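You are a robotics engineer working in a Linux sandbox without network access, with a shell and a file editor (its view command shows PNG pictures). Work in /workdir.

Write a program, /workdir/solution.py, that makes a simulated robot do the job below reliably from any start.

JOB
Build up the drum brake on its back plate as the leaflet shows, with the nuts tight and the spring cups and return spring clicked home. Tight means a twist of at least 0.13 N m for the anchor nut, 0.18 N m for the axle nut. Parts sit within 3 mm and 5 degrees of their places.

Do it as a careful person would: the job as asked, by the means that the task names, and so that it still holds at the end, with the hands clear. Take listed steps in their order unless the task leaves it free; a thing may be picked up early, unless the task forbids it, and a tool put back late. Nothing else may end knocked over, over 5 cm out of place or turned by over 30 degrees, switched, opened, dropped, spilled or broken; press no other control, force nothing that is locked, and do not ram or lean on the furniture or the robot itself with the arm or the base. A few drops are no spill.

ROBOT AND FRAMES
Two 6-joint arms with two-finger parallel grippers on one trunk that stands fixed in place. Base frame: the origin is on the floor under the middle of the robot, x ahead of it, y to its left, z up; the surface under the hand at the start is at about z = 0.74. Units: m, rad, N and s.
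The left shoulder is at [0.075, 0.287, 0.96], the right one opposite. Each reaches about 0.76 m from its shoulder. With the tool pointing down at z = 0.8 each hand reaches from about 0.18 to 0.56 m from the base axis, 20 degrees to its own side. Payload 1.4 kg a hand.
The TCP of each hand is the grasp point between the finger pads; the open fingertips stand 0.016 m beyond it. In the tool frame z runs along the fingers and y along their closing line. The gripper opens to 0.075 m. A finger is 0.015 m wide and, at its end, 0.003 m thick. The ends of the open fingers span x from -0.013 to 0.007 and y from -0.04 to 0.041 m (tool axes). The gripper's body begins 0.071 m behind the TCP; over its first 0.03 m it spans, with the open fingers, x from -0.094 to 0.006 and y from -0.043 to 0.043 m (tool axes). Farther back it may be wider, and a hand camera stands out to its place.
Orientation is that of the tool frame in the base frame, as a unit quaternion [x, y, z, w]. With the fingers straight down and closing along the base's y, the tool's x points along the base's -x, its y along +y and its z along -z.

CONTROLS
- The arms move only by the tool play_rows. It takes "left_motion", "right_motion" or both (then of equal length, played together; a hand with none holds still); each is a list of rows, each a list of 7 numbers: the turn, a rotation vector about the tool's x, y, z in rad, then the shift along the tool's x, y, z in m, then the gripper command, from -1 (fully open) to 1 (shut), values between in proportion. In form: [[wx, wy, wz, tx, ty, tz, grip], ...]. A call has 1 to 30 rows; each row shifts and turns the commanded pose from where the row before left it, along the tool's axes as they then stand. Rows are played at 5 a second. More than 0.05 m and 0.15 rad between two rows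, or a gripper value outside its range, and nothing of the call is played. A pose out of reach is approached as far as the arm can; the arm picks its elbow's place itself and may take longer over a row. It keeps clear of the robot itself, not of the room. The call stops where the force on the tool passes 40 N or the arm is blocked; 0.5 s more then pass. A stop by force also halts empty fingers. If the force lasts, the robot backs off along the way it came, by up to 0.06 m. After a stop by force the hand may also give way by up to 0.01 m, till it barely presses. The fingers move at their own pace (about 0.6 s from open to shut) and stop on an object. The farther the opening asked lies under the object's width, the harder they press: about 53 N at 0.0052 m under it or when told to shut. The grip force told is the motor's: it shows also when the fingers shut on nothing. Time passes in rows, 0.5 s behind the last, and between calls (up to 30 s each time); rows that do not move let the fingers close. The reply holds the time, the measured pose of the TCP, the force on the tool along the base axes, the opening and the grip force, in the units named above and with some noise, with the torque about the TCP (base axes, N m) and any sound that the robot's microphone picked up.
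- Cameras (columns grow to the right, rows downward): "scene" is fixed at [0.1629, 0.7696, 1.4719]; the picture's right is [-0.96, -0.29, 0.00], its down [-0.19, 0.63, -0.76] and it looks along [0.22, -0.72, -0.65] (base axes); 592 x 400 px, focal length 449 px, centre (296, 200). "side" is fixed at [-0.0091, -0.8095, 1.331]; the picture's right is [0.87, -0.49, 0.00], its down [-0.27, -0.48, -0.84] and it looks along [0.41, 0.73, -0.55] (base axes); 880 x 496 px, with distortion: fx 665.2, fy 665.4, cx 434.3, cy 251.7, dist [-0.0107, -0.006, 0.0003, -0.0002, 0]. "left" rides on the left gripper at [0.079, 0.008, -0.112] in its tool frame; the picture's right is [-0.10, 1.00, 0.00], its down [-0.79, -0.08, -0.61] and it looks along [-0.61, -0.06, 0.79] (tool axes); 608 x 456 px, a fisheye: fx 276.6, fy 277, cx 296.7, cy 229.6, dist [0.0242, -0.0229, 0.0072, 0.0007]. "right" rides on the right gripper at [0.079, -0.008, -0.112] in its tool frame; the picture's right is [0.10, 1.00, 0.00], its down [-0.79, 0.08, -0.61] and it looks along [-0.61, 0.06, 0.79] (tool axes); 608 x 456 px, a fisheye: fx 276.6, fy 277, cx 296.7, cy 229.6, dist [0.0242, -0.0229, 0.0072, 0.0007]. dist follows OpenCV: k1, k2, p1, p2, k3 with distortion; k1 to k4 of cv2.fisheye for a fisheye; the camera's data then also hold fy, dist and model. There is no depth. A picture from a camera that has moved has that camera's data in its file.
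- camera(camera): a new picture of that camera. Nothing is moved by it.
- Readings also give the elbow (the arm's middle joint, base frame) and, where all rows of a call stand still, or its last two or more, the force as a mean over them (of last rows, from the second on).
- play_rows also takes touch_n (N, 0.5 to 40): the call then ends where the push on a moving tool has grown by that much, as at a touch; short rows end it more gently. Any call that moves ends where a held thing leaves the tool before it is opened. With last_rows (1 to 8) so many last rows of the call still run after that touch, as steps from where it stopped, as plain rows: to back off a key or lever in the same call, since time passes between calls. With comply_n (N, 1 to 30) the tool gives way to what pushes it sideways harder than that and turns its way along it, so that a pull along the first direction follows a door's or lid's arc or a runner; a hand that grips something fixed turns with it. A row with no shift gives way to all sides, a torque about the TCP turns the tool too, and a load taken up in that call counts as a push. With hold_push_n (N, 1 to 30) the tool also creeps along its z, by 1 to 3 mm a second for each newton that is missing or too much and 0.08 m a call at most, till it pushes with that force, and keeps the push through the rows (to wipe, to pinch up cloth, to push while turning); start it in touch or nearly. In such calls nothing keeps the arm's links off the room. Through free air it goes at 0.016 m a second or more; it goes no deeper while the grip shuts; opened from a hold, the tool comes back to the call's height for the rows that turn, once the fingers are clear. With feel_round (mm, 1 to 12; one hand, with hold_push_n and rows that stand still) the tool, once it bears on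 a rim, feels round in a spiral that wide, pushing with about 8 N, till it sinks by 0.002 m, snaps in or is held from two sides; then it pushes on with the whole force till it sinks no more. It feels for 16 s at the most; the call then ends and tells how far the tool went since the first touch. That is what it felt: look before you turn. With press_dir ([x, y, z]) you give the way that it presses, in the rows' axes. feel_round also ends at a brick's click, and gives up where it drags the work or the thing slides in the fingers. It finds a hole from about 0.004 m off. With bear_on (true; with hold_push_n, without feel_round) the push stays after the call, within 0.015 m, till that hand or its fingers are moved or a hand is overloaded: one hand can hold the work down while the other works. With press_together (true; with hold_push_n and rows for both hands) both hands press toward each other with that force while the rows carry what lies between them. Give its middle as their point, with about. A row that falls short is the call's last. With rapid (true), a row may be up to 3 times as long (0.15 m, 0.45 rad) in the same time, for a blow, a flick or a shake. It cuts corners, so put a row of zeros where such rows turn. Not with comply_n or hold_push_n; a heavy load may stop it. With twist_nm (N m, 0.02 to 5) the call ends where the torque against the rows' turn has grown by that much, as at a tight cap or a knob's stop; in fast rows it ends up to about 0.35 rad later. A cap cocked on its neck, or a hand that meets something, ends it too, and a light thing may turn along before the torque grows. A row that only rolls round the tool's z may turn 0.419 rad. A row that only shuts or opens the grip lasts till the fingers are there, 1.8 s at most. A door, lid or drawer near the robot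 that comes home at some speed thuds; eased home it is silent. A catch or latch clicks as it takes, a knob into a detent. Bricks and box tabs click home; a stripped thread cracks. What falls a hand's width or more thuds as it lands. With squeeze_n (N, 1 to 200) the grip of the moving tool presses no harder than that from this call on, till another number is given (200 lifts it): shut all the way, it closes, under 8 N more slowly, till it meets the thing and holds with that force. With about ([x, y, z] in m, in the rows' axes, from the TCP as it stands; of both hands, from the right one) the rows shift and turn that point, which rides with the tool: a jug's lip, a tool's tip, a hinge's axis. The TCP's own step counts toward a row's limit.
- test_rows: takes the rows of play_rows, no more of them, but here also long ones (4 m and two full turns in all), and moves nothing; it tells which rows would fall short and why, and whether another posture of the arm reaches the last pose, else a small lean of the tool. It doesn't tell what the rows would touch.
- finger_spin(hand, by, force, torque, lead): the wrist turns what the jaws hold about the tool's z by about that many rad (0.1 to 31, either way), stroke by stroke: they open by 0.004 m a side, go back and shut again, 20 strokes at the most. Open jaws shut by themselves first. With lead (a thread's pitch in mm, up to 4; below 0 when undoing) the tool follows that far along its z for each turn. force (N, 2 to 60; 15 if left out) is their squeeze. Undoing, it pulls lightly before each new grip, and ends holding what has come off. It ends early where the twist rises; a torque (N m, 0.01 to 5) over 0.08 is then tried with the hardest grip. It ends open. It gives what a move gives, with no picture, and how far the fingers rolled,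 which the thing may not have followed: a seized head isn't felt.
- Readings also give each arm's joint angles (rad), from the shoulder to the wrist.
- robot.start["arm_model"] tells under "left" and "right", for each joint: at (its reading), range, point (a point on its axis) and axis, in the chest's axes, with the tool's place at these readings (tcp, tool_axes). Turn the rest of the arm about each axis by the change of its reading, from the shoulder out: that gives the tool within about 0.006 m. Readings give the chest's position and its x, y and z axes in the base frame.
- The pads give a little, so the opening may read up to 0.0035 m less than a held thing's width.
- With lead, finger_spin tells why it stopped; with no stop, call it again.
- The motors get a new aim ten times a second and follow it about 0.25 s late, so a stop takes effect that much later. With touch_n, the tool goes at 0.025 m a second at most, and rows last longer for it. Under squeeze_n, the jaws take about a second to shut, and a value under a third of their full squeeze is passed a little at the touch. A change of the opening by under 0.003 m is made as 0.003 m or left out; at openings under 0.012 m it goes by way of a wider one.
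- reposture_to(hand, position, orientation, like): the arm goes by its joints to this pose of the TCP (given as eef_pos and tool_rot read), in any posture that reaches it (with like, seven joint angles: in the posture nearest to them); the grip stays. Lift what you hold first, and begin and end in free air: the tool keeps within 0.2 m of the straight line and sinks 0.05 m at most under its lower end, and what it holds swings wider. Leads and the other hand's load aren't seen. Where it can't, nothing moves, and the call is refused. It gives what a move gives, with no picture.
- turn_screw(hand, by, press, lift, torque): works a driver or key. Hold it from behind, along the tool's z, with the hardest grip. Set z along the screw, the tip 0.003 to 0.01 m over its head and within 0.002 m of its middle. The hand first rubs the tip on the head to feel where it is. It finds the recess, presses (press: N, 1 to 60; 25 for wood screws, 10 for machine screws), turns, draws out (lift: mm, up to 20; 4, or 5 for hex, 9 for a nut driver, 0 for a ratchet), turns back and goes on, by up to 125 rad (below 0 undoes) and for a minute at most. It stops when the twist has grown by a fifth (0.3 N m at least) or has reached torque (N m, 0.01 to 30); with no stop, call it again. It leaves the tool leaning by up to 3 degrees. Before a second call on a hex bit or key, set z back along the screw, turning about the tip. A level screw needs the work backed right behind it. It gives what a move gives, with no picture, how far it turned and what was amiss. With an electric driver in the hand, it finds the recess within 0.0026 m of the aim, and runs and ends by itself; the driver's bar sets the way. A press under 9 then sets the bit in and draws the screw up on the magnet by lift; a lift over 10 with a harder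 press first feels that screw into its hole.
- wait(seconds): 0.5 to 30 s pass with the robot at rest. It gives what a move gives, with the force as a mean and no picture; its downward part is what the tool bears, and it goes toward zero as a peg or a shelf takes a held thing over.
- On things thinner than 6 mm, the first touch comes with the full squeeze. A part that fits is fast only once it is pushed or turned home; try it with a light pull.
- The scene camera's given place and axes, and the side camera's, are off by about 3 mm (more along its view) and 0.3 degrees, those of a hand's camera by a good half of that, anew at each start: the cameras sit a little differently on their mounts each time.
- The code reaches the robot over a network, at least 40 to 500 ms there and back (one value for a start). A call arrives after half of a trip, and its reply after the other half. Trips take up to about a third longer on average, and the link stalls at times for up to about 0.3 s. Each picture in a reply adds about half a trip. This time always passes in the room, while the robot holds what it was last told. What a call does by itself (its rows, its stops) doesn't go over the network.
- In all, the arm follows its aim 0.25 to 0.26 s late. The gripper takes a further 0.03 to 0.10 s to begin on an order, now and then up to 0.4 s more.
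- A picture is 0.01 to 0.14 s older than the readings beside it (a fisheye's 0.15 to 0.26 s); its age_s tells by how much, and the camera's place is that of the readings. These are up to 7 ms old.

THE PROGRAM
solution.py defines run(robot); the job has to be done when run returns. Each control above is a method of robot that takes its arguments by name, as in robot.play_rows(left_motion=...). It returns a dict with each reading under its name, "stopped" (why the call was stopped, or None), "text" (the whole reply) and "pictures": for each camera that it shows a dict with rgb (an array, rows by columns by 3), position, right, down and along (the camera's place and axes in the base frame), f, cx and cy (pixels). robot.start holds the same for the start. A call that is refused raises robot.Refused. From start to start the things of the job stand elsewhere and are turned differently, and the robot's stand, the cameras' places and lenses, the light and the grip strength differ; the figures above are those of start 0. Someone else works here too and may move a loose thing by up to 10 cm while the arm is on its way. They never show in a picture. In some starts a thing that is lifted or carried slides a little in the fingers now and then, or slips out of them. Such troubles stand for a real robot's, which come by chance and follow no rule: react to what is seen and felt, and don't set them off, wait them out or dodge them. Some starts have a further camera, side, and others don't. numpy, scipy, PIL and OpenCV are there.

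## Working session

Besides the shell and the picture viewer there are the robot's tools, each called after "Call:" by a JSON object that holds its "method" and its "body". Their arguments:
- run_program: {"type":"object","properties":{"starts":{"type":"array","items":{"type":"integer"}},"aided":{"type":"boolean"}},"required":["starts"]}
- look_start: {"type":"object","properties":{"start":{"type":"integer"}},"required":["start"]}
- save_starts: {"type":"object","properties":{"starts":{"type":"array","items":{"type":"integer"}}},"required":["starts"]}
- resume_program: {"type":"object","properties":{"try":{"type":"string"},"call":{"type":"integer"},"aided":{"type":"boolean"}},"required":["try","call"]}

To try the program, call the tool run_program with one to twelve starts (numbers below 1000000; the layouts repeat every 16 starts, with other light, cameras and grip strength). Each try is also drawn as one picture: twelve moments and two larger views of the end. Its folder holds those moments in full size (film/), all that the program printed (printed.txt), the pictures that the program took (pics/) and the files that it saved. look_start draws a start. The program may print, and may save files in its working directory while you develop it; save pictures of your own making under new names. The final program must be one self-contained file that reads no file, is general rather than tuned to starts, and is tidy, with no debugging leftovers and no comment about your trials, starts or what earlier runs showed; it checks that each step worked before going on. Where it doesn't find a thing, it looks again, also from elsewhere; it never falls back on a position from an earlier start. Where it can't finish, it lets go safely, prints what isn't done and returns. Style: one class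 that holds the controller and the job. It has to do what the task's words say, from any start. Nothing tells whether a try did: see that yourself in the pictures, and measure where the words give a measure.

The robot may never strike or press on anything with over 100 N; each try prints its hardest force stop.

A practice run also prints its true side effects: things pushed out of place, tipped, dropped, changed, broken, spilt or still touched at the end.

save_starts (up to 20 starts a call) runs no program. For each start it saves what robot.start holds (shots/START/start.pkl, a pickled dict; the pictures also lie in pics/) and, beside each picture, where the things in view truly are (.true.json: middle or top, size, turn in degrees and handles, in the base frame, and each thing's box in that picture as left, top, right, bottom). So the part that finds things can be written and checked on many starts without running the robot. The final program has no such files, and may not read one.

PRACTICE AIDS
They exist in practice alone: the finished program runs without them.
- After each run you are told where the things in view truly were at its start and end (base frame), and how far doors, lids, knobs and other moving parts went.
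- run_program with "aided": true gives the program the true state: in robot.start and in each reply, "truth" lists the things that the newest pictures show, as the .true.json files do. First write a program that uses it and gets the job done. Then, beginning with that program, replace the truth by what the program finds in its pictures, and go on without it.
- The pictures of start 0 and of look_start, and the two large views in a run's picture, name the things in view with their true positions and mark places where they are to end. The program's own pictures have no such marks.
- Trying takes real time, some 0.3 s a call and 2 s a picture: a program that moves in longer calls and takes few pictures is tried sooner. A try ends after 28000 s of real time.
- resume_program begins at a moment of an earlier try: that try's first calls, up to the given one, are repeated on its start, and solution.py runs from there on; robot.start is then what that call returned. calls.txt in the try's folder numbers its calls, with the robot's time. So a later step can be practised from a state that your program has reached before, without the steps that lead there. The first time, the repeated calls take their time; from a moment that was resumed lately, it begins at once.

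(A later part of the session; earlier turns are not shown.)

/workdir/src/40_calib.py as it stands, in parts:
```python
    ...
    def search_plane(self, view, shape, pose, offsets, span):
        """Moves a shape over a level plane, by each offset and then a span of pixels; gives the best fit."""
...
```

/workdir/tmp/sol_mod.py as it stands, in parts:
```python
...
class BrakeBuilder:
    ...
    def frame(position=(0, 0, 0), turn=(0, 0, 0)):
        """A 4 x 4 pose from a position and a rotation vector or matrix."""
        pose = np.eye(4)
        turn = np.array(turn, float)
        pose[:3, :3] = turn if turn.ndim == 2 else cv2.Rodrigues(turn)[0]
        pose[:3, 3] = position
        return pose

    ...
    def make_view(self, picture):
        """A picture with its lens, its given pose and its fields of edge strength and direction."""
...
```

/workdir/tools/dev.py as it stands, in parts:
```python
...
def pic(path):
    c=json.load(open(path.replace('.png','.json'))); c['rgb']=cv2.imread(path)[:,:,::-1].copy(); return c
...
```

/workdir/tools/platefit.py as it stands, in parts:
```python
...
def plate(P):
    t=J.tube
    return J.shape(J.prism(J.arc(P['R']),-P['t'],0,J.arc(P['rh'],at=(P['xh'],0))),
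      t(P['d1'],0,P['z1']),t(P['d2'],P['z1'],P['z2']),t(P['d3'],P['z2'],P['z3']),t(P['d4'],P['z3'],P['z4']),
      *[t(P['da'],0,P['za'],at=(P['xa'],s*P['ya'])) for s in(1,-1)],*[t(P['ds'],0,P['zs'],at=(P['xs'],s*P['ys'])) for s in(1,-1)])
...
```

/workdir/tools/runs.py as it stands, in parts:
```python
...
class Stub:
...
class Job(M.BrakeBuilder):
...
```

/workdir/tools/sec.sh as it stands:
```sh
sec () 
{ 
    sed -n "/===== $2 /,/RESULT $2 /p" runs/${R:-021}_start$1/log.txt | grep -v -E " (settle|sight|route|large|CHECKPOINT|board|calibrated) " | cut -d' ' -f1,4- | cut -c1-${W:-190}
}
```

```bash
cd /workdir; export OMP_NUM_THREADS=1 OPENBLAS_NUM_THREADS=1; ls shots | tr '\n' ' '; ls runs/027_start117/pics | head; cat > tmp/q23.py <<'E'
import sys; sys.path.insert(0,'/workdir/tools')
from runs import *
import time
J=Job(Stub())
offsets = [(x, y, 0) for x in np.arange(0.3, 0.76, 0.05) for y in np.arange(-0.25, 0.26, 0.05)]
for d in sorted(glob.glob('/workdir/runs/02[67]_start*')):
    out=[]
    for f in sorted(glob.glob(d+'/pics/*scene.png')+glob.glob(d+'/pics/*side.png')):
        t=time.time(); v=J.make_view(pic(f)); s,p=J.search_plane(v,J.plate.shape,J.frame((0,0,.79)),offsets,16)
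        out.append('%s %.1f %.3f %.3f %.3f |'%(os.path.basename(f)[:-4],s,*p[:3,3]))
    print(d[-12:],*out,flush=True)
E
python tmp/q23.py; cat tmp/q22a.txt
```

```text
0 1 10 11 12 13 14 15 2 3 4 5 6 7 8 9 000_left.json
000_left.png
000_right.json
000_right.png
000_scene.json
000_scene.png
000_side.json
000_side.png
002_scene.json
002_scene.png
026_start100 000_scene 99.5 0.613 -0.072 0.791 | 000_side 135.2 0.603 -0.074 0.791 | 002_scene 97.4 0.613 -0.072 0.791 |
026_start101 000_scene 86.0 0.498 -0.080 0.790 | 000_side 110.0 0.503 -0.072 0.792 | 002_scene 86.8 0.498 -0.080 0.790 |
026_start102 000_scene 112.1 0.452 -0.073 0.789 | 000_side 97.2 0.453 -0.076 0.791 | 002_scene 96.1 0.452 -0.073 0.789 |
026_start103 000_scene 94.0 0.501 -0.074 0.790 | 000_side 123.1 0.506 -0.074 0.790 | 002_scene 96.8 0.501 -0.074 0.790 |
026_start104 000_scene 20.3 0.498 -0.078 0.790 | 000_side 125.1 0.508 -0.078 0.791 | 002_scene 49.2 0.498 -0.078 0.790 |
026_start105 000_scene 98.3 0.509 0.024 0.790 | 000_side 146.8 0.504 0.028 0.791 | 002_scene 99.3 0.509 0.024 0.790 |
026_start106 000_scene 69.9 0.554 -0.075 0.790 | 000_side 110.1 0.555 -0.071 0.791 | 002_scene 68.5 0.554 -0.075 0.790 |
026_start108 000_scene 81.4 0.457 -0.078 0.790 | 000_side 138.1 0.454 -0.074 0.791 | 002_scene 82.7 0.457 -0.078 0.790 |
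026_start109 000_scene 48.8 0.553 -0.032 0.790 | 000_side 121.6 0.559 -0.023 0.789 | 002_scene 64.0 0.553 -0.031 0.790 |
026_start110 000_scene 61.6 0.556 -0.070 0.791 | 000_side 101.0 0.555 -0.080 0.789 | 002_scene 60.9 0.556 -0.070 0.791 |
/026_start96 000_scene 85.3 0.406 -0.025 0.790 | 000_side 82.5 0.401 -0.028 0.790 | 002_scene 73.0 0.406 -0.025 0.790 |
/026_start97 000_scene 88.1 0.454 -0.026 0.791 | 000_side 120.7 0.456 -0.030 0.791 | 002_scene 87.0 0.454 -0.026 0.791 |
027_start114 000_scene 82.9 0.453 -0.028 0.791 | 000_side 110.5 0.459 -0.030 0.792 | 002_scene 82.0 0.453 -0.028 0.791 |
027_start115 000_scene 108.7 0.458 -0.074 0.789 | 000_side 136.8 0.453 -0.078 0.787 | 002_scene 111.8 0.458 -0.074 0.789 |
027_start116 000_scene 76.3 0.606 -0.088 0.791 | 000_side 105.3 0.607 -0.078 0.791 | 002_scene 76.5 0.606 -0.088 0.791 |
027_start117 000_scene 89.0 0.510 -0.075 0.790 | 000_side 97.8 0.500 -0.071 0.791 | 002_scene 11.2 0.737 -0.171 0.790 |
027_start119 000_scene 69.9 0.503 -0.073 0.790 | 000_side 110.8 0.506 -0.073 0.791 | 002_scene 72.3 0.503 -0.073 0.790 |
027_start120 000_scene 69.9 0.511 -0.069 0.791 | 000_side 127.7 0.503 -0.077 0.792 | 002_scene 21.5 0.511 -0.070 0.790 |
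027_start122 000_scene 77.1 0.560 -0.077 0.791 | 000_side 130.4 0.559 -0.074 0.791 | 002_scene 77.2 0.560 -0.077 0.791 |
027_start123 000_scene 69.7 0.508 0.068 0.791 | 000_side 91.7 0.505 0.079 0.789 | 002_scene 62.2 0.509 0.068 0.791 |
027_start124 000_scene 94.6 0.448 -0.079 0.789 | 000_side 93.9 0.458 -0.077 0.790 | 002_scene 48.3 0.448 -0.080 0.790 |
027_start125 000_scene 93.2 0.552 -0.024 0.790 | 000_side 115.4 0.559 -0.030 0.791 | 002_scene 89.3 0.552 -0.024 0.790 |
027_start126 000_scene 110.8 0.556 -0.075 0.789 | 000_side 108.4 0.553 -0.079 0.791 | 002_scene 111.8 0.555 -0.075 0.789 |
027_start127 000_scene 102.1 0.457 0.036 0.792 | 000_side 117.1 0.456 0.022 0.790 | 002_scene 45.1 0.457 0.037 0.790 |
OK  119 [-0.15  0.02 -0.04] -7 pr15/10(0.5)>86 pr41/-15(1.0) 12
OK  125 [-0.03  0.28 -0.03] -71 pl15/0(0.7)>86 pl41/55(1.1)>1 pr19/45(0.2) 18
OK  114 [-0.19  0.1  -0.04] -158 pr15/0(0.3)>86 pl41/-25(1.1) 4
OK  122 [ 0.09  0.22 -0.03] 167 pl15/50(0.7)>1 pr19/40(0.2) 3
OK  127 [-0.04  0.28 -0.03] 33 pl41/-25(1.1) 1
OK  124 [ 0.    0.29 -0.03] 126 pl15/50(0.8)>1 pr41/25(0.0) 4
OK  120 [ 0.21  0.42 -0.04] -159 pl15/45(0.8)>1 pr41/30(0.1) 3
OK  115 [ 0.    0.34 -0.03] -19 pl41/-15(1.3) 1
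OK  119 [-0.23  0.09 -0.04] 17 pr41/-15(1.0) 1
OK  125 [-0.01  0.24 -0.03] -61 pl15/10(0.5)>86 pr15/50(0.7)>1 pr19/45(0.2) 17
OK  114 [-0.13  0.11 -0.04] -5 pr15/-5(1.5)>86 pl41/-25(1.1) 9
BAD 122 [ 0.08  0.24 -0.03] 61 none 0
OK  127 [-0.09  0.46 -0.04] -105 pl41/49(1.3) 1
OK  124 [ 0.04  0.25 -0.03] 57 pl15/0(0.4)>86 pl41/-25(1.1) 5
OK  120 [ 0.23  0.36 -0.04] -158 pl15/50(3.2)>1 pr41/30(0.1) 3
OK  115 [ 0.01  0.36 -0.03] -160 pl15/50(0.9)>1 pr41/20(0.0) 4
OK  119 [-0.19 -0.02 -0.04] -30 pr15/0(0.3)>86 pr41/-15(1.0) 20
OK  125 [-0.02  0.26 -0.03] -87 pl15/0(0.4)>86 pl41/55(1.1)>1 pr19/45(0.2) 24
OK  114 [-0.13  0.07 -0.04] 115 pr41/-25(1.1) 2
OK  122 [ 0.1   0.28 -0.03] 1 pl15/30(0.6)>86 pr15/50(0.7)>1 pr19/40(0.1) 19
OK  127 [-0.    0.36 -0.03] -141 pl41/52(1.2) 1
OK  124 [ 0.08  0.23 -0.03] -151 pl15/50(0.8)>1 pr41/25(0.0) 5
BAD 120 [ 0.29  0.43 -0.04] -75 none 0
OK  115 [-0.1   0.31 -0.03] -143 pl41/-25(1.2) 1
OK  119 [-0.19  0.01 -0.04] -83 pr41/-30(1.3) 2
OK  125 [-0.04  0.25 -0.03] -10 pl15/0(0.3)>86 pr15/50(0.7)>1 pr19/45(0.2) 19
OK  114 [-0.12  0.12 -0.04] 81 pl41/-15(1.4) 1
BAD 122 [ 0.11  0.13 -0.04] -142 none 0
OK  127 [-0.08  0.45 -0.04] 23 pl15/0(0.3)>86 pl41/-25(1.1) 4
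OK  124 [ 0.01  0.23 -0.03] 91 pl41/-25(1.1) 1
OK  120 [ 0.11  0.2  -0.03] 131 pl15/50(0.7)>1 pr41/30(0.1) 3
OK  115 [-0.03  0.44 -0.04] -48 pl41/-15(1.0) 1
```

```bash
cd /workdir; cat runs/02[67]_*/log.txt | grep ' located ' | python -c "
import sys,re,numpy as np
A=np.array([[float(x) for x in re.findall(r'-?\d+\.?\d*(?:e-?\d+)?',l.split('located')[1])] for l in sys.stdin])
print(len(A)); print(np.percentile(np.abs(A[:,3]),[50,90,99,99.9,100])); print(np.percentile(np.hypot(A[:,1],A[:,2]),[50,90,99,99.9,100])); print(A[np.abs(A[:,3])>2])"; grep -c "PLATE TURNED" runs/02[5-7]_*/log.txt | grep -v ':0'; grep -n -B8 -A25 "PLATE TURNED" runs/027_start116/log.txt | cut -c1-170 | head -70
```

```text
1871
[0.22   0.74   1.806  2.6816 3.07  ]
[ 1.29031004  2.72855273  6.09985473 13.0274781  22.80898069]
[[ 0.343  0.94  -0.63  -2.27 ]
 [ 0.204 -1.64   1.31   2.5  ]
 [ 0.236 -6.89  -5.35   2.08 ]
 [ 0.183  5.46   1.59   2.12 ]
 [ 0.232 -0.11   0.64   2.18 ]
 [ 0.212 -0.17   1.3    2.96 ]
 [ 0.227 -1.63  -0.28  -2.4  ]
 [ 0.193 -0.78   2.72  -2.64 ]
 [ 0.309 -1.06   0.96   3.07 ]
 [ 0.186  3.61   3.27   2.16 ]
 [ 0.269  4.04  -2.49   2.23 ]]
runs/027_start116/log.txt:1
344-178 517 780 settle right [-0.10 -0.44 -1.59 1.53 0.17 1.17] [3.60 -0.68 11.27]
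345-179 521 785 settle right [-0.07 -0.89 -0.55 0.54 -0.00 0.87] [2.72 -0.07 12.25]
346-180 525 789 settle right [-0.06 1.19 0.40 -3.80 -1.22 -1.67] [4.04 2.18 -4.47]
347-181 528 793 touched [6.58 4.57 0.05] [-0.5043 -0.8635 0]
348-182 535 801 swept [4.23 -4.64 -2.40]
349-183 537 804 lowered [6.71 0.15 10.77] 6
350-185 539 807 sight right 0.309 430 [0.30 -0.65 1.90] [0.11 3.03 0.27]
351-185 539 807 located 0.309 [-1.06 0.96 3.07]
352:185 539 807 PLATE TURNED
353-185 539 807 held cam bush [0.16 0.11 0.10 0.08 0.04 0.06] [-0.48 -0.47 -0.27 0.09 0.14 -0.10]
354-186 543 812 settle right [-0.01 0.63 -0.12 -0.63 0.14 -0.78] [1.73 -0.66 -5.13]
355-187 547 817 settle right [-0.07 0.92 -0.90 0.13 0.16 -0.31] [1.49 -1.45 -5.07]
356-188 551 821 settle right [-0.06 0.37 0.16 -0.48 0.43 -0.01] [1.07 -1.86 -4.79]
357-189 555 825 settle right [-0.09 0.90 -0.50 0.44 0.78 -0.35] [0.23 -3.64 -9.03]
358-190 559 831 pecked [0.50 -4.10 -8.59]
359-191 561 833 lowered [-0.29 -1.87 3.96] 6
360-196 571 847 wiggled [0.54 -4.67 3.66] 2.53 [0.3945 -0.954 0.1564] [-1.18 1.03 0.36] [0.254 -0.9764 -0.0182] [0.5291 0.9011 -0.4996]
361-196 571 847 PUT True
362-200 576 853 sight right 0.22 552 [-1.04 0.45 1.27] [-0.832 0.5658 -0.0733]
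363-200 576 853 located 0.22 [-0.66 1.92 0.61]
364-200 576 853 check cam bush [0.1952 0.0698 -0.0458 0.0043 -0.0267] [-3.87 -5.05 -0.14] [0.0306 0.0221 0]
365-200 576 853 route right 5 3
366-202 580 856 sight right 0.275 641 [-0.03 1.50 0.96] [0.25 1.22 -0.25]
367-202 580 856 located 0.275 [-1.00 1.46 1.23]
368-202 580 857 route right 1.48 3
369-204 582 859 sight right 0.205 612 [-1.07 0.88 -0.71] [0.04 1.11 -0.15]
370-204 582 859 located 0.205 [-1.30 -0.00 1.11]
371-204 582 859 check cam bush [0.1522 0.1379 -0.0334 0.0158 -0.0089] [-1.95 -3.96 -0.56] [0.0922 0.0051 -0]
372-204 582 859 NOT SEATED
373-204 582 859 route right 0.886 3
374-206 585 861 route right 8.27 3
375-208 587 868 stock cup [0.708 -0.1789 0.7493] 90 {'cup': 0.13}
376-208 587 868 route right 4.96 3
377-210 597 874 route right 5 3
```

```bash
cd /workdir; . tools/sec.sh; R=027 W=150 sec 114 6 | grep -v -E ' (settle|route|sight|calibrated) ' | head -120
```

```text
352 ===== 6 roller
352 plan roller ('left', 0.63, 40) False
359 resight roller 0.538 [1.71 0.61 -0.47]
362 shut left 20.7 19.8 53.8
364 held roller [0.20 0.15 0.04 0.06 0.02 0.15] [0.13 -0.15 -0.74 0.04 0.53 -0.03]
367 located 0.323 [-0.12 1.13 -0.35]
367 held roller [0.23 0.18 0.07 0.12 -0.03 0.28] [0.28 -0.15 -0.24 -0.04 1.29 0.06]
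367 offset [-1.35 4.25 18.24]
370 located 0.319 [-1.58 0.51 -0.48]
370 held roller [0.18 0.13 0.05 0.12 0.16 0.15] [0.81 -0.06 -1.00 -0.03 1.05 0.05]
370 offset [2.48 1.66 6.17]
375 touched [0.90 -6.01 0.30] [-0.0095 1 0]
376 swept [1.44 7.86 -8.25]
377 lowered [2.56 9.13 6.05] 2
382 wiggled [1.81 6.04 8.95] 7.08 [-1.07 -4.30 1.38] [0.94 2.49 -0.87] [2.37 1.69 0.16] [-2.24 0.12 -0.67]
382 PUT True
386 located 0.242 [-0.42 1.80 -0.39]
386 check roller [0.1413 0.0956 0.0207 0.0226 0.054] [5.28 -13.10 -0.70] [-0.0029 -0.0019 -0]
388 located 0.312 [-1.38 0.86 -0.47]
390 located 0.264 [0.5079 0.3299 -0.288]
390 check roller [0.0408 0.0716 -0.0023 -0.0323 -0.039] [0.49 -1.55 -0.17] [-0.002 -0.0048 -0.0001]
390 NOT SEATED
395 stock cup [0.5002 -0.0849 0.8222] 90 {'anchor nut': 0.24, 'cup': 0.27, 'roller': 0.22}
395 stock anchor nut [0.5862 0.0736 0.7468] 0 {'anchor nut': 0.15, 'washer': 0.08, 'cup': 0.14, 'roller': 0.12}
400 inspected roller [0.5627 0.2192 0.7607] 1.21e-06 0.612 roller/0:0.61 cup/180:0.21 anchor nut/0:0.19
400 plan roller ('left', 0.55, 30) False
404 resight roller 0.445 [0.7567 -0.7109 -0.1682]
407 shut left 20.7 19.8 54.2
409 held roller [0.31 0.26 0.19 0.18 0.04 0.08] [-0.24 -0.32 -0.92 -0.09 0.46 0.07]
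415 located 0.234 [1.43 3.12 -0.11]
415 held roller [0.44 0.39 0.24 0.34 0.07 0.01] [-0.05 -0.28 -1.11 0.02 0.76 0.00]
415 offset [-2.20 -1.28 16.53]
418 located 0.267 [0.39 1.73 -0.24]
418 held roller [0.37 0.32 0.26 0.27 0.01 0.03] [-0.31 -0.25 -0.77 -0.02 0.29 0.02]
418 offset [1.37 0.77 9.44]
420 touched [-1.59 1.70 0.78] [0.2666 -0.9638 -0]
421 swept [1.48 -3.79 -1.98]
422 lowered [5.10 -5.84 11.66] 2
424 located 0.245 [0.86 1.52 0.28]
424 held roller [0.36 0.31 0.26 0.23 0.01 0.00] [-0.24 -0.23 -0.83 -0.04 0.26 0.04]
426 touched [-3.41 -1.59 -1.27] [0.9638 0.2666 -0]
427 swept [9.33 15.99 -13.76]
428 lowered [9.26 18.37 -1.03] 2
430 located 0.297 [-0.0454 0.5087 -0.1738]
430 held roller [0.47 0.42 0.29 0.29 0.03 0.04] [0.06 -0.26 -1.25 -0.00 0.80 0.02]
435 pecked [-4.03 -11.22 2.39]
436 lowered [-8.29 -21.28 14.91] 2
438 located 0.244 [-1.14 -1.68 -0.38]
438 held roller [0.34 0.29 0.18 0.21 0.04 -0.03] [-0.05 -0.20 -1.16 -0.07 0.54 0.05]
443 touched [-1.57 -3.16 3.49] [0.9638 0.2666 -0]
444 swept [8.85 1.83 -0.69]
445 lowered [12.55 -4.54 11.73] 2
447 located 0.282 [4.17 -3.36 -0.24]
447 held roller [0.37 0.32 0.23 0.24 0.03 0.01] [-0.16 -0.17 -1.05 -0.05 0.51 0.04]
449 touched [-3.79 3.59 -4.61] [0.2666 -0.9638 -0]
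450 swept [-0.15 -0.56 -5.53]
451 lowered [-1.32 2.62 7.11] 2
456 wiggled [1.42 1.43 7.94] 22.4 [-0.18 -8.17 0.22] [-2.68 5.01 -0.15] [11.37 6.78 0.31] [-8.51 -3.62 -0.38]
458 located 0.284 [-1.52 -0.43 -0.33]
458 held roller [0.34 0.29 0.23 0.25 -0.01 -0.02] [-0.33 -0.17 -0.76 -0.06 0.46 0.05]
461 touched [-3.90 -1.43 -0.54] [0.9638 0.2666 -0]
462 swept [11.85 12.74 -3.05]
463 lowered [13.51 16.97 5.99] 2
465 located 0.278 [0.503 0.3855 -0.0653]
465 held roller [0.42 0.37 0.28 0.28 0.09 0.06] [-0.03 -0.18 -1.12 -0.07 0.74 0.05]
467 pecked [0.73 -1.56 0.26]
468 lowered [3.07 -0.09 12.57] 2
470 located 0.26 [-0.82 1.06 -0.30]
470 held roller [0.37 0.32 0.20 0.23 0.03 0.12] [-0.15 -0.20 -1.00 -0.05 0.75 0.04]
474 pecked [-0.77 -1.32 -0.28]
475 lowered [-3.40 -3.74 11.64] 2
477 located 0.27 [-1.50 -0.22 -0.47]
477 held roller [0.35 0.31 0.19 0.26 0.01 -0.02] [-0.28 -0.16 -0.81 -0.06 0.71 0.05]
477 PUT False
480 held roller [0.56 0.51 0.45 0.37 0.11 0.09] [0.18 -0.27 -1.41 0.03 -0.29 -0.00]
491 inspected roller [0.3058 -0.0461 0.7486] 0 0.745 roller/0:0.74 roller/90:0.27 roller/90:0.24
491 plan roller ('right', 0.59, 35) False
495 resight roller 0.475 [-0.68 1.76 -0.44]
496 stopped stopped in row 14 (right hand): the force on the tool passed its limit at 40 N (the readings are from after the stop); the commanded pose 
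498 shut right 20.7 20 53.9
500 held roller [0.09 0.04 0.04 0.02 -0.05 -0.03] [0.02 0.02 -0.48 -0.02 -0.17 0.01]
506 located 0.268 [-0.33 -0.371 0.0576]
506 held roller [0.21 0.16 0.04 0.08 0.05 0.15] [0.04 0.01 -0.40 -0.00 0.29 0.00]
506 offset [4.98 1.46 28.98]
508 located 0.264 [-0.384 -0.5494 -0.3698]
508 held roller [0.19 0.14 0.03 0.05 -0.05 0.07] [-0.20 0.11 -0.01 0.05 -0.18 -0.06]
508 offset [0.83 2.28 4.86]
511 touched [-3.06 0.98 1.49] [1 0.0006 -0]
512 swept [9.13 -2.46 -0.47]
513 lowered [13.19 -0.60 11.04] 6
515 located 0.27 [0.3881 0.4935 -0.4]
515 held roller [0.16 0.11 0.05 -0.00 -0.05 0.11] [-0.13 0.01 -0.14 0.00 -0.03 -0.01]
518 touched [1.88 -1.92 5.12] [-0.0006 1 -0]
519 swept [1.76 -0.09 -3.07]
520 lowered [1.87 1.51 9.81] 6
522 located 0.252 [0.2251 -0.7976 -0.2697]
522 held roller [0.15 0.10 0.07 0.01 -0.05 0.01] [-0.26 0.05 -0.03 0.10 0.03 -0.08]
526 pecked [-0.79 -0.47 -3.33]
527 lowered [0.22 -1.97 8.99] 6
529 located 0.27 [-0.2551 -0.4326 -0.3663]
529 held roller [0.14 0.09 0.06 0.01 -0.06 -0.02] [-0.20 0.04 -0.04 0.09 -0.03 -0.07]
531 touched [-0.80 -2.28 -1.84] [-0.0006 1 -0]
532 swept [-1.69 1.02 -1.68]
533 lowered [-1.52 5.04 11.93] 6
535 located 0.261 [-0.1799 0.1353 -0.0871]
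535 held roller [0.22 0.17 0.01 0.07 -0.04 0.05] [-0.51 -0.09 0.49 0.07 -0.14 -0.03]
537 touched [-6.03 2.18 3.50] [1 0.0006 -0]
538 swept [7.14 0.41 -2.12]
539 lowered [7.57 -2.56 9.93] 6
541 located 0.237 [1.29 0.15 -0.62]
541 held roller [0.16 0.11 0.06 0.01 -0.06 0.02] [-0.34 0.01 0.26 0.07 -0.27 -0.05]
543 touched [0.12 -2.96 4.11] [-0.0006 1 -0]
544 swept [-1.95 0.82 -3.67]
545 lowered [0.23 1.30 9.39] 6
547 located 0.218 [-0.4486 -0.0222 -0.3008]
547 held roller [0.21 0.16 0.09 0.03 -0.04 0.00] [-0.05 -0.01 -0.16 0.03 -0.28 -0.02]
552 pecked [-1.10 -0.70 -1.33]
553 lowered [-2.93 -0.17 10.69] 6
555 located 0.206 [0.3343 -0.8298 -0.4263]
555 held roller [0.19 0.14 0.08 0.07 0.01 0.02] [-0.97 0.03 0.83 0.04 0.88 -0.03]
```

```bash
cd /workdir; for d in runs/02[5-7]_*; do awk -v d=$d '/=====/{on=($0 ~ /roller/)} on&&/lowered/{l=$0} on&&/wiggled/{print d, l, "|", $0} on&&/check roller|NOT SEATED/{print "    ", $0}' $d/log.txt | sed -E 's/[0-9]+ [0-9]+ [0-9]+ (lowered|wiggled|check|NOT)/\1/g' | cut -c1-125; done | sed 's/runs.//' | head -150
```

```text
025_start84 lowered [-4.64 -1.13 5.41] 6 | wiggled [-3.48 -0.65 7.38] 5.34 [1.97 0.90 1.41] [-0.5271 -0.088 -0.4588] [-0
     check roller [-0.04 0 -0.06 -0.06 -0.06] [0 0 0] [0 0 0]
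     check roller [0.3488 0.3834 -0.0353 -0.0384 -0.0218] [1.13 -0.19 -1.00] [0.0476 0.0417 -0.0006]
026_start100 lowered [-0.14 -0.58 7.19] 6 | wiggled [0.17 0.46 7.13] 3.15 [1.64 -0.24 0.38] [-0.2792 -0.8992 0.1556] [-0
     check roller [-0.04 0 -0.0233 -0.0026 -0.0093] [0 0 0] [0 0 0]
     check roller [0.2377 0.2738 0.0051 -0.0163 -0.0522] [-0.8269 -0.2963 -0.5044] [0.0142 0.0053 0.0002]
026_start100 lowered [-1.82 -0.67 1.42] 4 | wiggled [-0.91 -0.86 1.10] 5.13 [0.08 1.27 1.21] [-1.00 0.78 -0.68] [-1.01 1
     check roller [0.2023 0.1583 0.0466 -0.033 -0.025] [-1.47 -4.61 -0.19] [0.0189 -0.0406 0.0006]
026_start101 lowered [0.09 -1.69 1.69] 0.5 | wiggled [-0.74 -1.55 1.98] 5.57 [1.30 -2.27 2.08] [0.13 1.96 -0.91] [1.21 2
     check roller [0.2692 0.3158 -0.0726 0.0663 -0.0272] [-0.91 -2.81 0.87] [0.0125 -0.0155 0.0001]
026_start101 lowered [-0.34 1.27 0.87] 0.5 | wiggled [0.64 0.77 2.27] 5 [-1.11 2.66 0.64] [0.62 -1.63 0.02] [-1.65 1.12 
     check roller [0.2378 0.2772 0.0677 -0.0032 0.0476] [-1.08 -1.43 0.31] [0.0572 -0.0639 -0.0004]
026_start102 lowered [-0.08 1.04 0.68] 0.5 | wiggled [-0.17 0.31 1.08] 5.69 [-0.91 -3.14 1.22] [0.01 1.26 -1.35] [2.48 2
     check roller [0.503 0.5432 0.1052 -0.0512 0.0522] [-0.34 -1.41 -0.64] [-0.0331 0.0075 0.0005]
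026_start102 lowered [0.14 2.94 -0.22] 2 | wiggled [0.86 1.27 -0.34] 9.71 [-1.26 4.83 0.87] [1.64 -4.44 -0.36] [-3.05 0.
     check roller [0.4038 0.4356 0.0554 0.0098 -0.0283] [-1.22 -1.38 0.85] [0.0263 -0.0886 0.0008]
026_start103 lowered [0.94 4.48 -1.44] 2 | wiggled [0.53 1.81 -1.09] 5.09 [-0.42 -1.96 -0.16] [0.6424 0.9004 0.0286] [2.
     check roller [0.2674 0.3359 0.0811 0.083 -0.0693] [-0.30 0.98 -1.41] [-0.0041 -0.0269 -0.0005]
026_start103 lowered [0.53 -2.12 -2.40] 0.5 | wiggled [0.26 -1.50 -2.57] 6.23 [1.07 -3.45 -0.04] [-0.33 2.62 -0.76] [2.3
     check roller [0.6908 0.7371 0.6065 0.5001 0.3649] [-2.20 0.48 -0.95] [0.0015 -0.0153 0.0001]
026_start104 lowered [-7.66 6.39 -0.47] 0.5 | wiggled [-2.20 10.35 -0.96] 13.3 [-3.28 -9.82 0.69] [-2.08 3.41 0.09] [4.4
026_start104 lowered [-7.28 5.80 -0.16] 0.5 | wiggled [-2.63 10.11 -0.21] 10.6 [-2.91 -8.45 1.26] [-3.73 2.14 -0.22] [5.
026_start104 lowered [2.39 7.95 -4.89] 0.5 | wiggled [5.95 6.84 -4.43] 12.5 [-2.46 -8.87 3.20] [-1.78 3.57 -2.73] [7.20 
026_start104 lowered [-6.26 6.27 -0.22] 0.5 | wiggled [-2.40 11.85 -1.27] 10.5 [-3.36 -7.39 0.83] [-2.74 3.08 0.68] [4.9
026_start104 lowered [-7.52 4.54 -0.45] 0.5 | wiggled [-1.61 9.50 -0.84] 7.85 [-4.34 -6.48 0.47] [-2.90 0.28 -0.31] [7.0
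026_start104 lowered [-5.52 7.02 -0.68] 2 | wiggled [-4.74 9.36 -0.03] 16.4 [-1.58 -9.31 2.21] [2.30 6.59 -0.86] [6.38 6
026_start104 lowered [-6.21 7.49 -0.64] 2 | wiggled [-1.93 12.61 -0.64] 14.2 [-3.60 -9.00 1.18] [-1.42 5.03 -0.26] [4.07
026_start104 lowered [3.50 7.58 -5.74] 2 | wiggled [3.92 5.97 -5.39] 11 [-1.39 -6.87 1.68] [0.33 4.01 -0.41] [2.44 2.97 
     check roller [0.07 -0.077 -0.0084 0.0171 -0.0594] [12.53 -5.70 1.08] [-0.0001 -0.0005 0]
     check roller [-0.0265 -0.046 -0.0401 -0.0161 -0.0412] [-1.10 0.27 8.06] [0.0046 -0.0053 -0]
     NOT SEATED
026_start105 lowered [-3.79 -2.53 1.61] 0.5 | wiggled [-2.09 -1.05 1.06] 4.1 [-0.09 -2.32 2.43] [-0.2853 0.9099 -0.837] 
     check roller [0.4278 0.475 0.064 0.0008 0.0479] [-0.86 -1.45 -0.95] [0.0206 0.0234 -0.0003]
026_start105 lowered [-4.48 -0.83 -0.44] 2 | wiggled [-4.13 -0.16 -0.62] 0.803 [0.1382 -0.1579 -0.2356] [-0.4417 0.3969 
     check roller [-0.0431 0.2452 0.0346 0.0309 0.0544] [0.5345 0.1533 -0.0067] [-0.0081 -0.0044 -0.0001]
026_start106 lowered [-2.31 -2.35 1.48] 2 | wiggled [-1.83 -2.57 0.55] 3.46 [1.08 2.06 1.56] [-0.8988 -0.7805 -0.3383] [
     check roller [0.1618 0.2123 -0.0038 -0.0064 -0.0287] [-0.52 0.03 -1.12] [0.0049 0.0116 0.0001]
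026_start106 lowered [-1.47 0.91 -0.06] 0.5 | wiggled [-0.581 0.4443 -0.3214] 4.16 [-0.57 2.83 -0.04] [-0.3114 -0.2897 0
     check roller [0.2342 0.2728 0.1197 0.0675 -0.0351] [-0.3438 0.2437 -0.3838] [-0.0413 -0.0443 0.0004]
026_start108 lowered [0.51 -2.88 -1.03] 2 | wiggled [-0.13 -2.65 -1.20] 5.39 [2.50 1.18 0.08] [-2.23 -0.95 -0.04] [-1.59
     check roller [0.4608 0.0824 -0.0129 -0.0599 -0.0592] [-1.92 -3.53 -0.65] [0.0325 -0.0514 -0.0005]
026_start109 lowered [0.71 -0.42 5.03] 6 | wiggled [1.10 -0.32 4.49] 4.26 [1.02 1.47 0.29] [-0.94 -2.20 1.28] [-1.24 2.1
     check roller [0.1008 0.146 0.0449 -0.0219 -0.0475] [-0.5598 -0.0762 -0.9064] [-0.0091 0.0165 0]
026_start110 lowered [-1.85 -2.27 1.56] 2 | wiggled [-2.26 -1.51 0.69] 2.87 [-0.16 1.24 0.09] [0.0651 -0.6149 0.1327] [-
     check roller [0.1591 0.2024 -0.0176 -0.0064 -0.0061] [-0.66 1.59 -0.42] [0.0006 -0.0068 -0.0001]
026_start110 lowered [-0.42 -1.30 0.50] 4 | wiggled [0.53 -1.80 0.88] 5.96 [-0.05 2.17 -0.08] [-0.6619 -0.617 0.0822] [-
     check roller [0.2221 0.0173 -0.053 -0.0586 -0.0536] [-4.32 -5.03 0.19] [-0.0078 -0.0302 0.0002]
026_start96 lowered [-0.39 -0.58 -1.46] 2 | wiggled [-0.72 -1.47 -1.56] 5.9 [0.47 3.86 0.68] [-0.14 -2.00 -0.11] [-1.35 
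     check roller [0.3482 0.3703 0.0313 0.0135 0.026] [0.53 2.24 -0.27] [-0.0304 -0.0048 -0]
026_start96 lowered [0.21 3.78 0.53] 0.5 | wiggled [0.84 2.70 -0.11] 6.68 [1.83 -4.42 0.39] [-1.47 1.39 -0.16] [1.15 3.0
     check roller [0.5144 0.5469 0.0386 -0.0373 0.0443] [-1.48 0.00 -0.21] [0.0469 -0.0143 -0.0002]
026_start97 lowered [-1.34 -3.76 5.42] 0.5 | wiggled [0.04 -2.69 5.50] 3.59 [-0.68 -2.42 1.38] [0.19 1.06 -0.82] [0.86 1
     check roller [0.4244 0.4639 0.0178 -0.0337 0.0524] [-0.34 -1.03 -0.18] [0.0038 -0.0058 -0.0001]
026_start97 lowered [-1.42 -2.06 -1.67] 2 | wiggled [-1.06 -3.08 -0.95] 4.05 [0.93 -2.74 2.35] [-0.8696 0.887 -0.5949] [
     check roller [0.3171 0.1029 -0.0481 -0.0322 -0.0188] [-0.44 4.94 0.07] [-0.0508 -0.0173 -0.0003]
027_start114 lowered [2.56 9.13 6.05] 2 | wiggled [1.81 6.04 8.95] 7.08 [-1.07 -4.30 1.38] [0.94 2.49 -0.87] [2.37 1.69 
     check roller [0.1413 0.0956 0.0207 0.0226 0.054] [5.28 -13.10 -0.70] [-0.0029 -0.0019 -0]
     check roller [0.0408 0.0716 -0.0023 -0.0323 -0.039] [0.49 -1.55 -0.17] [-0.002 -0.0048 -0.0001]
     NOT SEATED
027_start114 lowered [-1.32 2.62 7.11] 2 | wiggled [1.42 1.43 7.94] 22.4 [-0.18 -8.17 0.22] [-2.68 5.01 -0.15] [11.37 6.
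027_start115 lowered [-2.31 1.37 -1.35] 2 | wiggled [-1.55 -0.01 -1.58] 6.02 [0.22 3.26 -0.03] [-0.72 -1.98 -0.14] [-2.6
     check roller [0.3866 0.4092 0.0241 -0.053 0.0655] [-2.21 -0.59 0.51] [0.0118 -0.0827 0.0002]
     311 896 1220 CHECKPOINT 311 check roller
027_start115 lowered [-2.02 4.36 0.82] 0.5 | wiggled [-1.28 3.97 0.62] 5.08 [-0.09 1.08 0.03] [0.0774 -0.8679 -0.3611] [
     check roller [0.3368 0.3777 0.1821 -0.0398 0.0612] [-0.24 -1.57 0.83] [0.1089 -0.0391 0.0004]
     349 999 1347 CHECKPOINT 349 check roller
027_start120 lowered [0.497 -0.7483 0.6405] 0.5 | wiggled [-0.20 -2.19 0.36] 4 [-0.55 -2.07 1.73] [-0.02 1.10 0.47] [1.8
     check roller [0.3259 0.3629 0.0137 0.0336 0.0331] [-1.43 0.19 -0.60] [-0.0357 -0.0297 -0.0006]
     387 1149 1486 CHECKPOINT 387 check roller
027_start120 lowered [-2.65 2.06 5.37] 2 | wiggled [0.46 -0.04 7.30] 7.04 [-0.88 2.55 0.43] [-0.89 -1.09 0.35] [-1.53 1.
     check roller [0.1918 0.2316 0.0872 -0.04 -0.0712] [-0.1409 -0.1578 0.0146] [-0.0039 -0.0808 0.0007]
     570 1710 2102 CHECKPOINT 570 check roller
027_start123 lowered [0.37 1.73 -0.96] 0.5 | wiggled [0.2237 0.6644 -0.3399] 6.23 [-0.47 -3.82 1.95] [0.23 2.08 -1.11] [
     check roller [0.5065 0.5522 0.0654 -0.0242 -0.0053] [-1.11 -0.46 -1.13] [0.0466 0.003 -0.0003]
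     345 1025 1320 CHECKPOINT 345 check roller
027_start123 lowered [2.56 -1.79 -1.07] 4 | wiggled [2.27 -2.22 -0.93] 5.17 [1.01 -3.26 -0.48] [0.02 1.81 -0.10] [0.76 2
     check roller [0.421 0.4574 0.0058 -0.0472 -0.0292] [0.9252 0.4127 0.2385] [0.0122 -0.0142 0.0001]
     383 1137 1463 CHECKPOINT 383 check roller
027_start124 lowered [-1.93 1.39 -1.05] 2 | wiggled [-0.64 1.83 -0.99] 4.2 [-0.35 2.40 -0.00] [-0.24 -1.42 -0.32] [-1.80
     check roller [0.3384 0.3391 0.0517 0.0167 0.0479] [-1.58 -0.47 -0.17] [-0.0119 -0.0817 0.0001]
     327 960 1221 CHECKPOINT 327 check roller
027_start124 lowered [0.1813 -0.7257 0.2832] 2 | wiggled [0.484 0.5737 0.3024] 5.64 [0.10 -2.97 -0.48] [-0.20 2.26 0.22]
     check roller [0.6082 0.6486 0.5535 0.0984 0.0887] [0.0616 -0.4179 -0.277] [-0.0025 -0.0063 -0]
     399 1190 1450 CHECKPOINT 399 check roller
027_start126 lowered [-3.87 0.20 3.00] 2 | wiggled [-2.89 1.92 0.73] 4.41 [0.0519 -0.7254 -0.8413] [-1.49 -0.69 -1.11] [
     check roller [0.4726 0.5288 0.0606 0.0494 0.0151] [-1.19 -0.96 -1.02] [0.0847 0.0406 0.0004]
     346 1063 1290 CHECKPOINT 346 check roller
027_start126 lowered [0.31 1.25 -0.45] 4 | wiggled [1.23 0.58 -0.57] 4.36 [-0.04 1.27 0.34] [-0.6354 0.062 -0.3592] [-1.
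     check roller [0.1968 -0.0189 -0.0299 -0.0668 -0.0109] [-2.53 -6.83 0.13] [0.0309 -0.0318 0.0003]
     check roller [0.3712 0.051 -0.0277 -0.0326 -0.0324] [-1.82 -6.34 -0.45] [0.0107 0.0732 -0.0005]
     417 1336 1634 CHECKPOINT 417 check roller
027_start127 lowered [-0.4896 -0.9878 0.3818] 2 | wiggled [-0.66 -1.76 0.18] 6.49 [-1.27 -3.87 0.04] [1.16 2.14 -0.09] [
     check roller [0.4803 0.5195 0.0211 0.0142 0.0131] [0.5361 -0.2717 -0.1784] [-0.0048 0.014 0.0002]
     314 906 1210 CHECKPOINT 314 check roller
027_start127 lowered [-1.42 0.95 -0.41] 2 | wiggled [-0.88 1.94 -0.59] 3.76 [-0.67 -2.21 0.09] [0.86 1.23 0.24] [1.01 1.
     check roller [0.4442 0.4691 -0.0291 0.0227 0.0725] [-2.36 -0.76 -0.45] [-0.0053 -0.0691 -0.0005]
     356 1030 1358 CHECKPOINT 356 check roller
```

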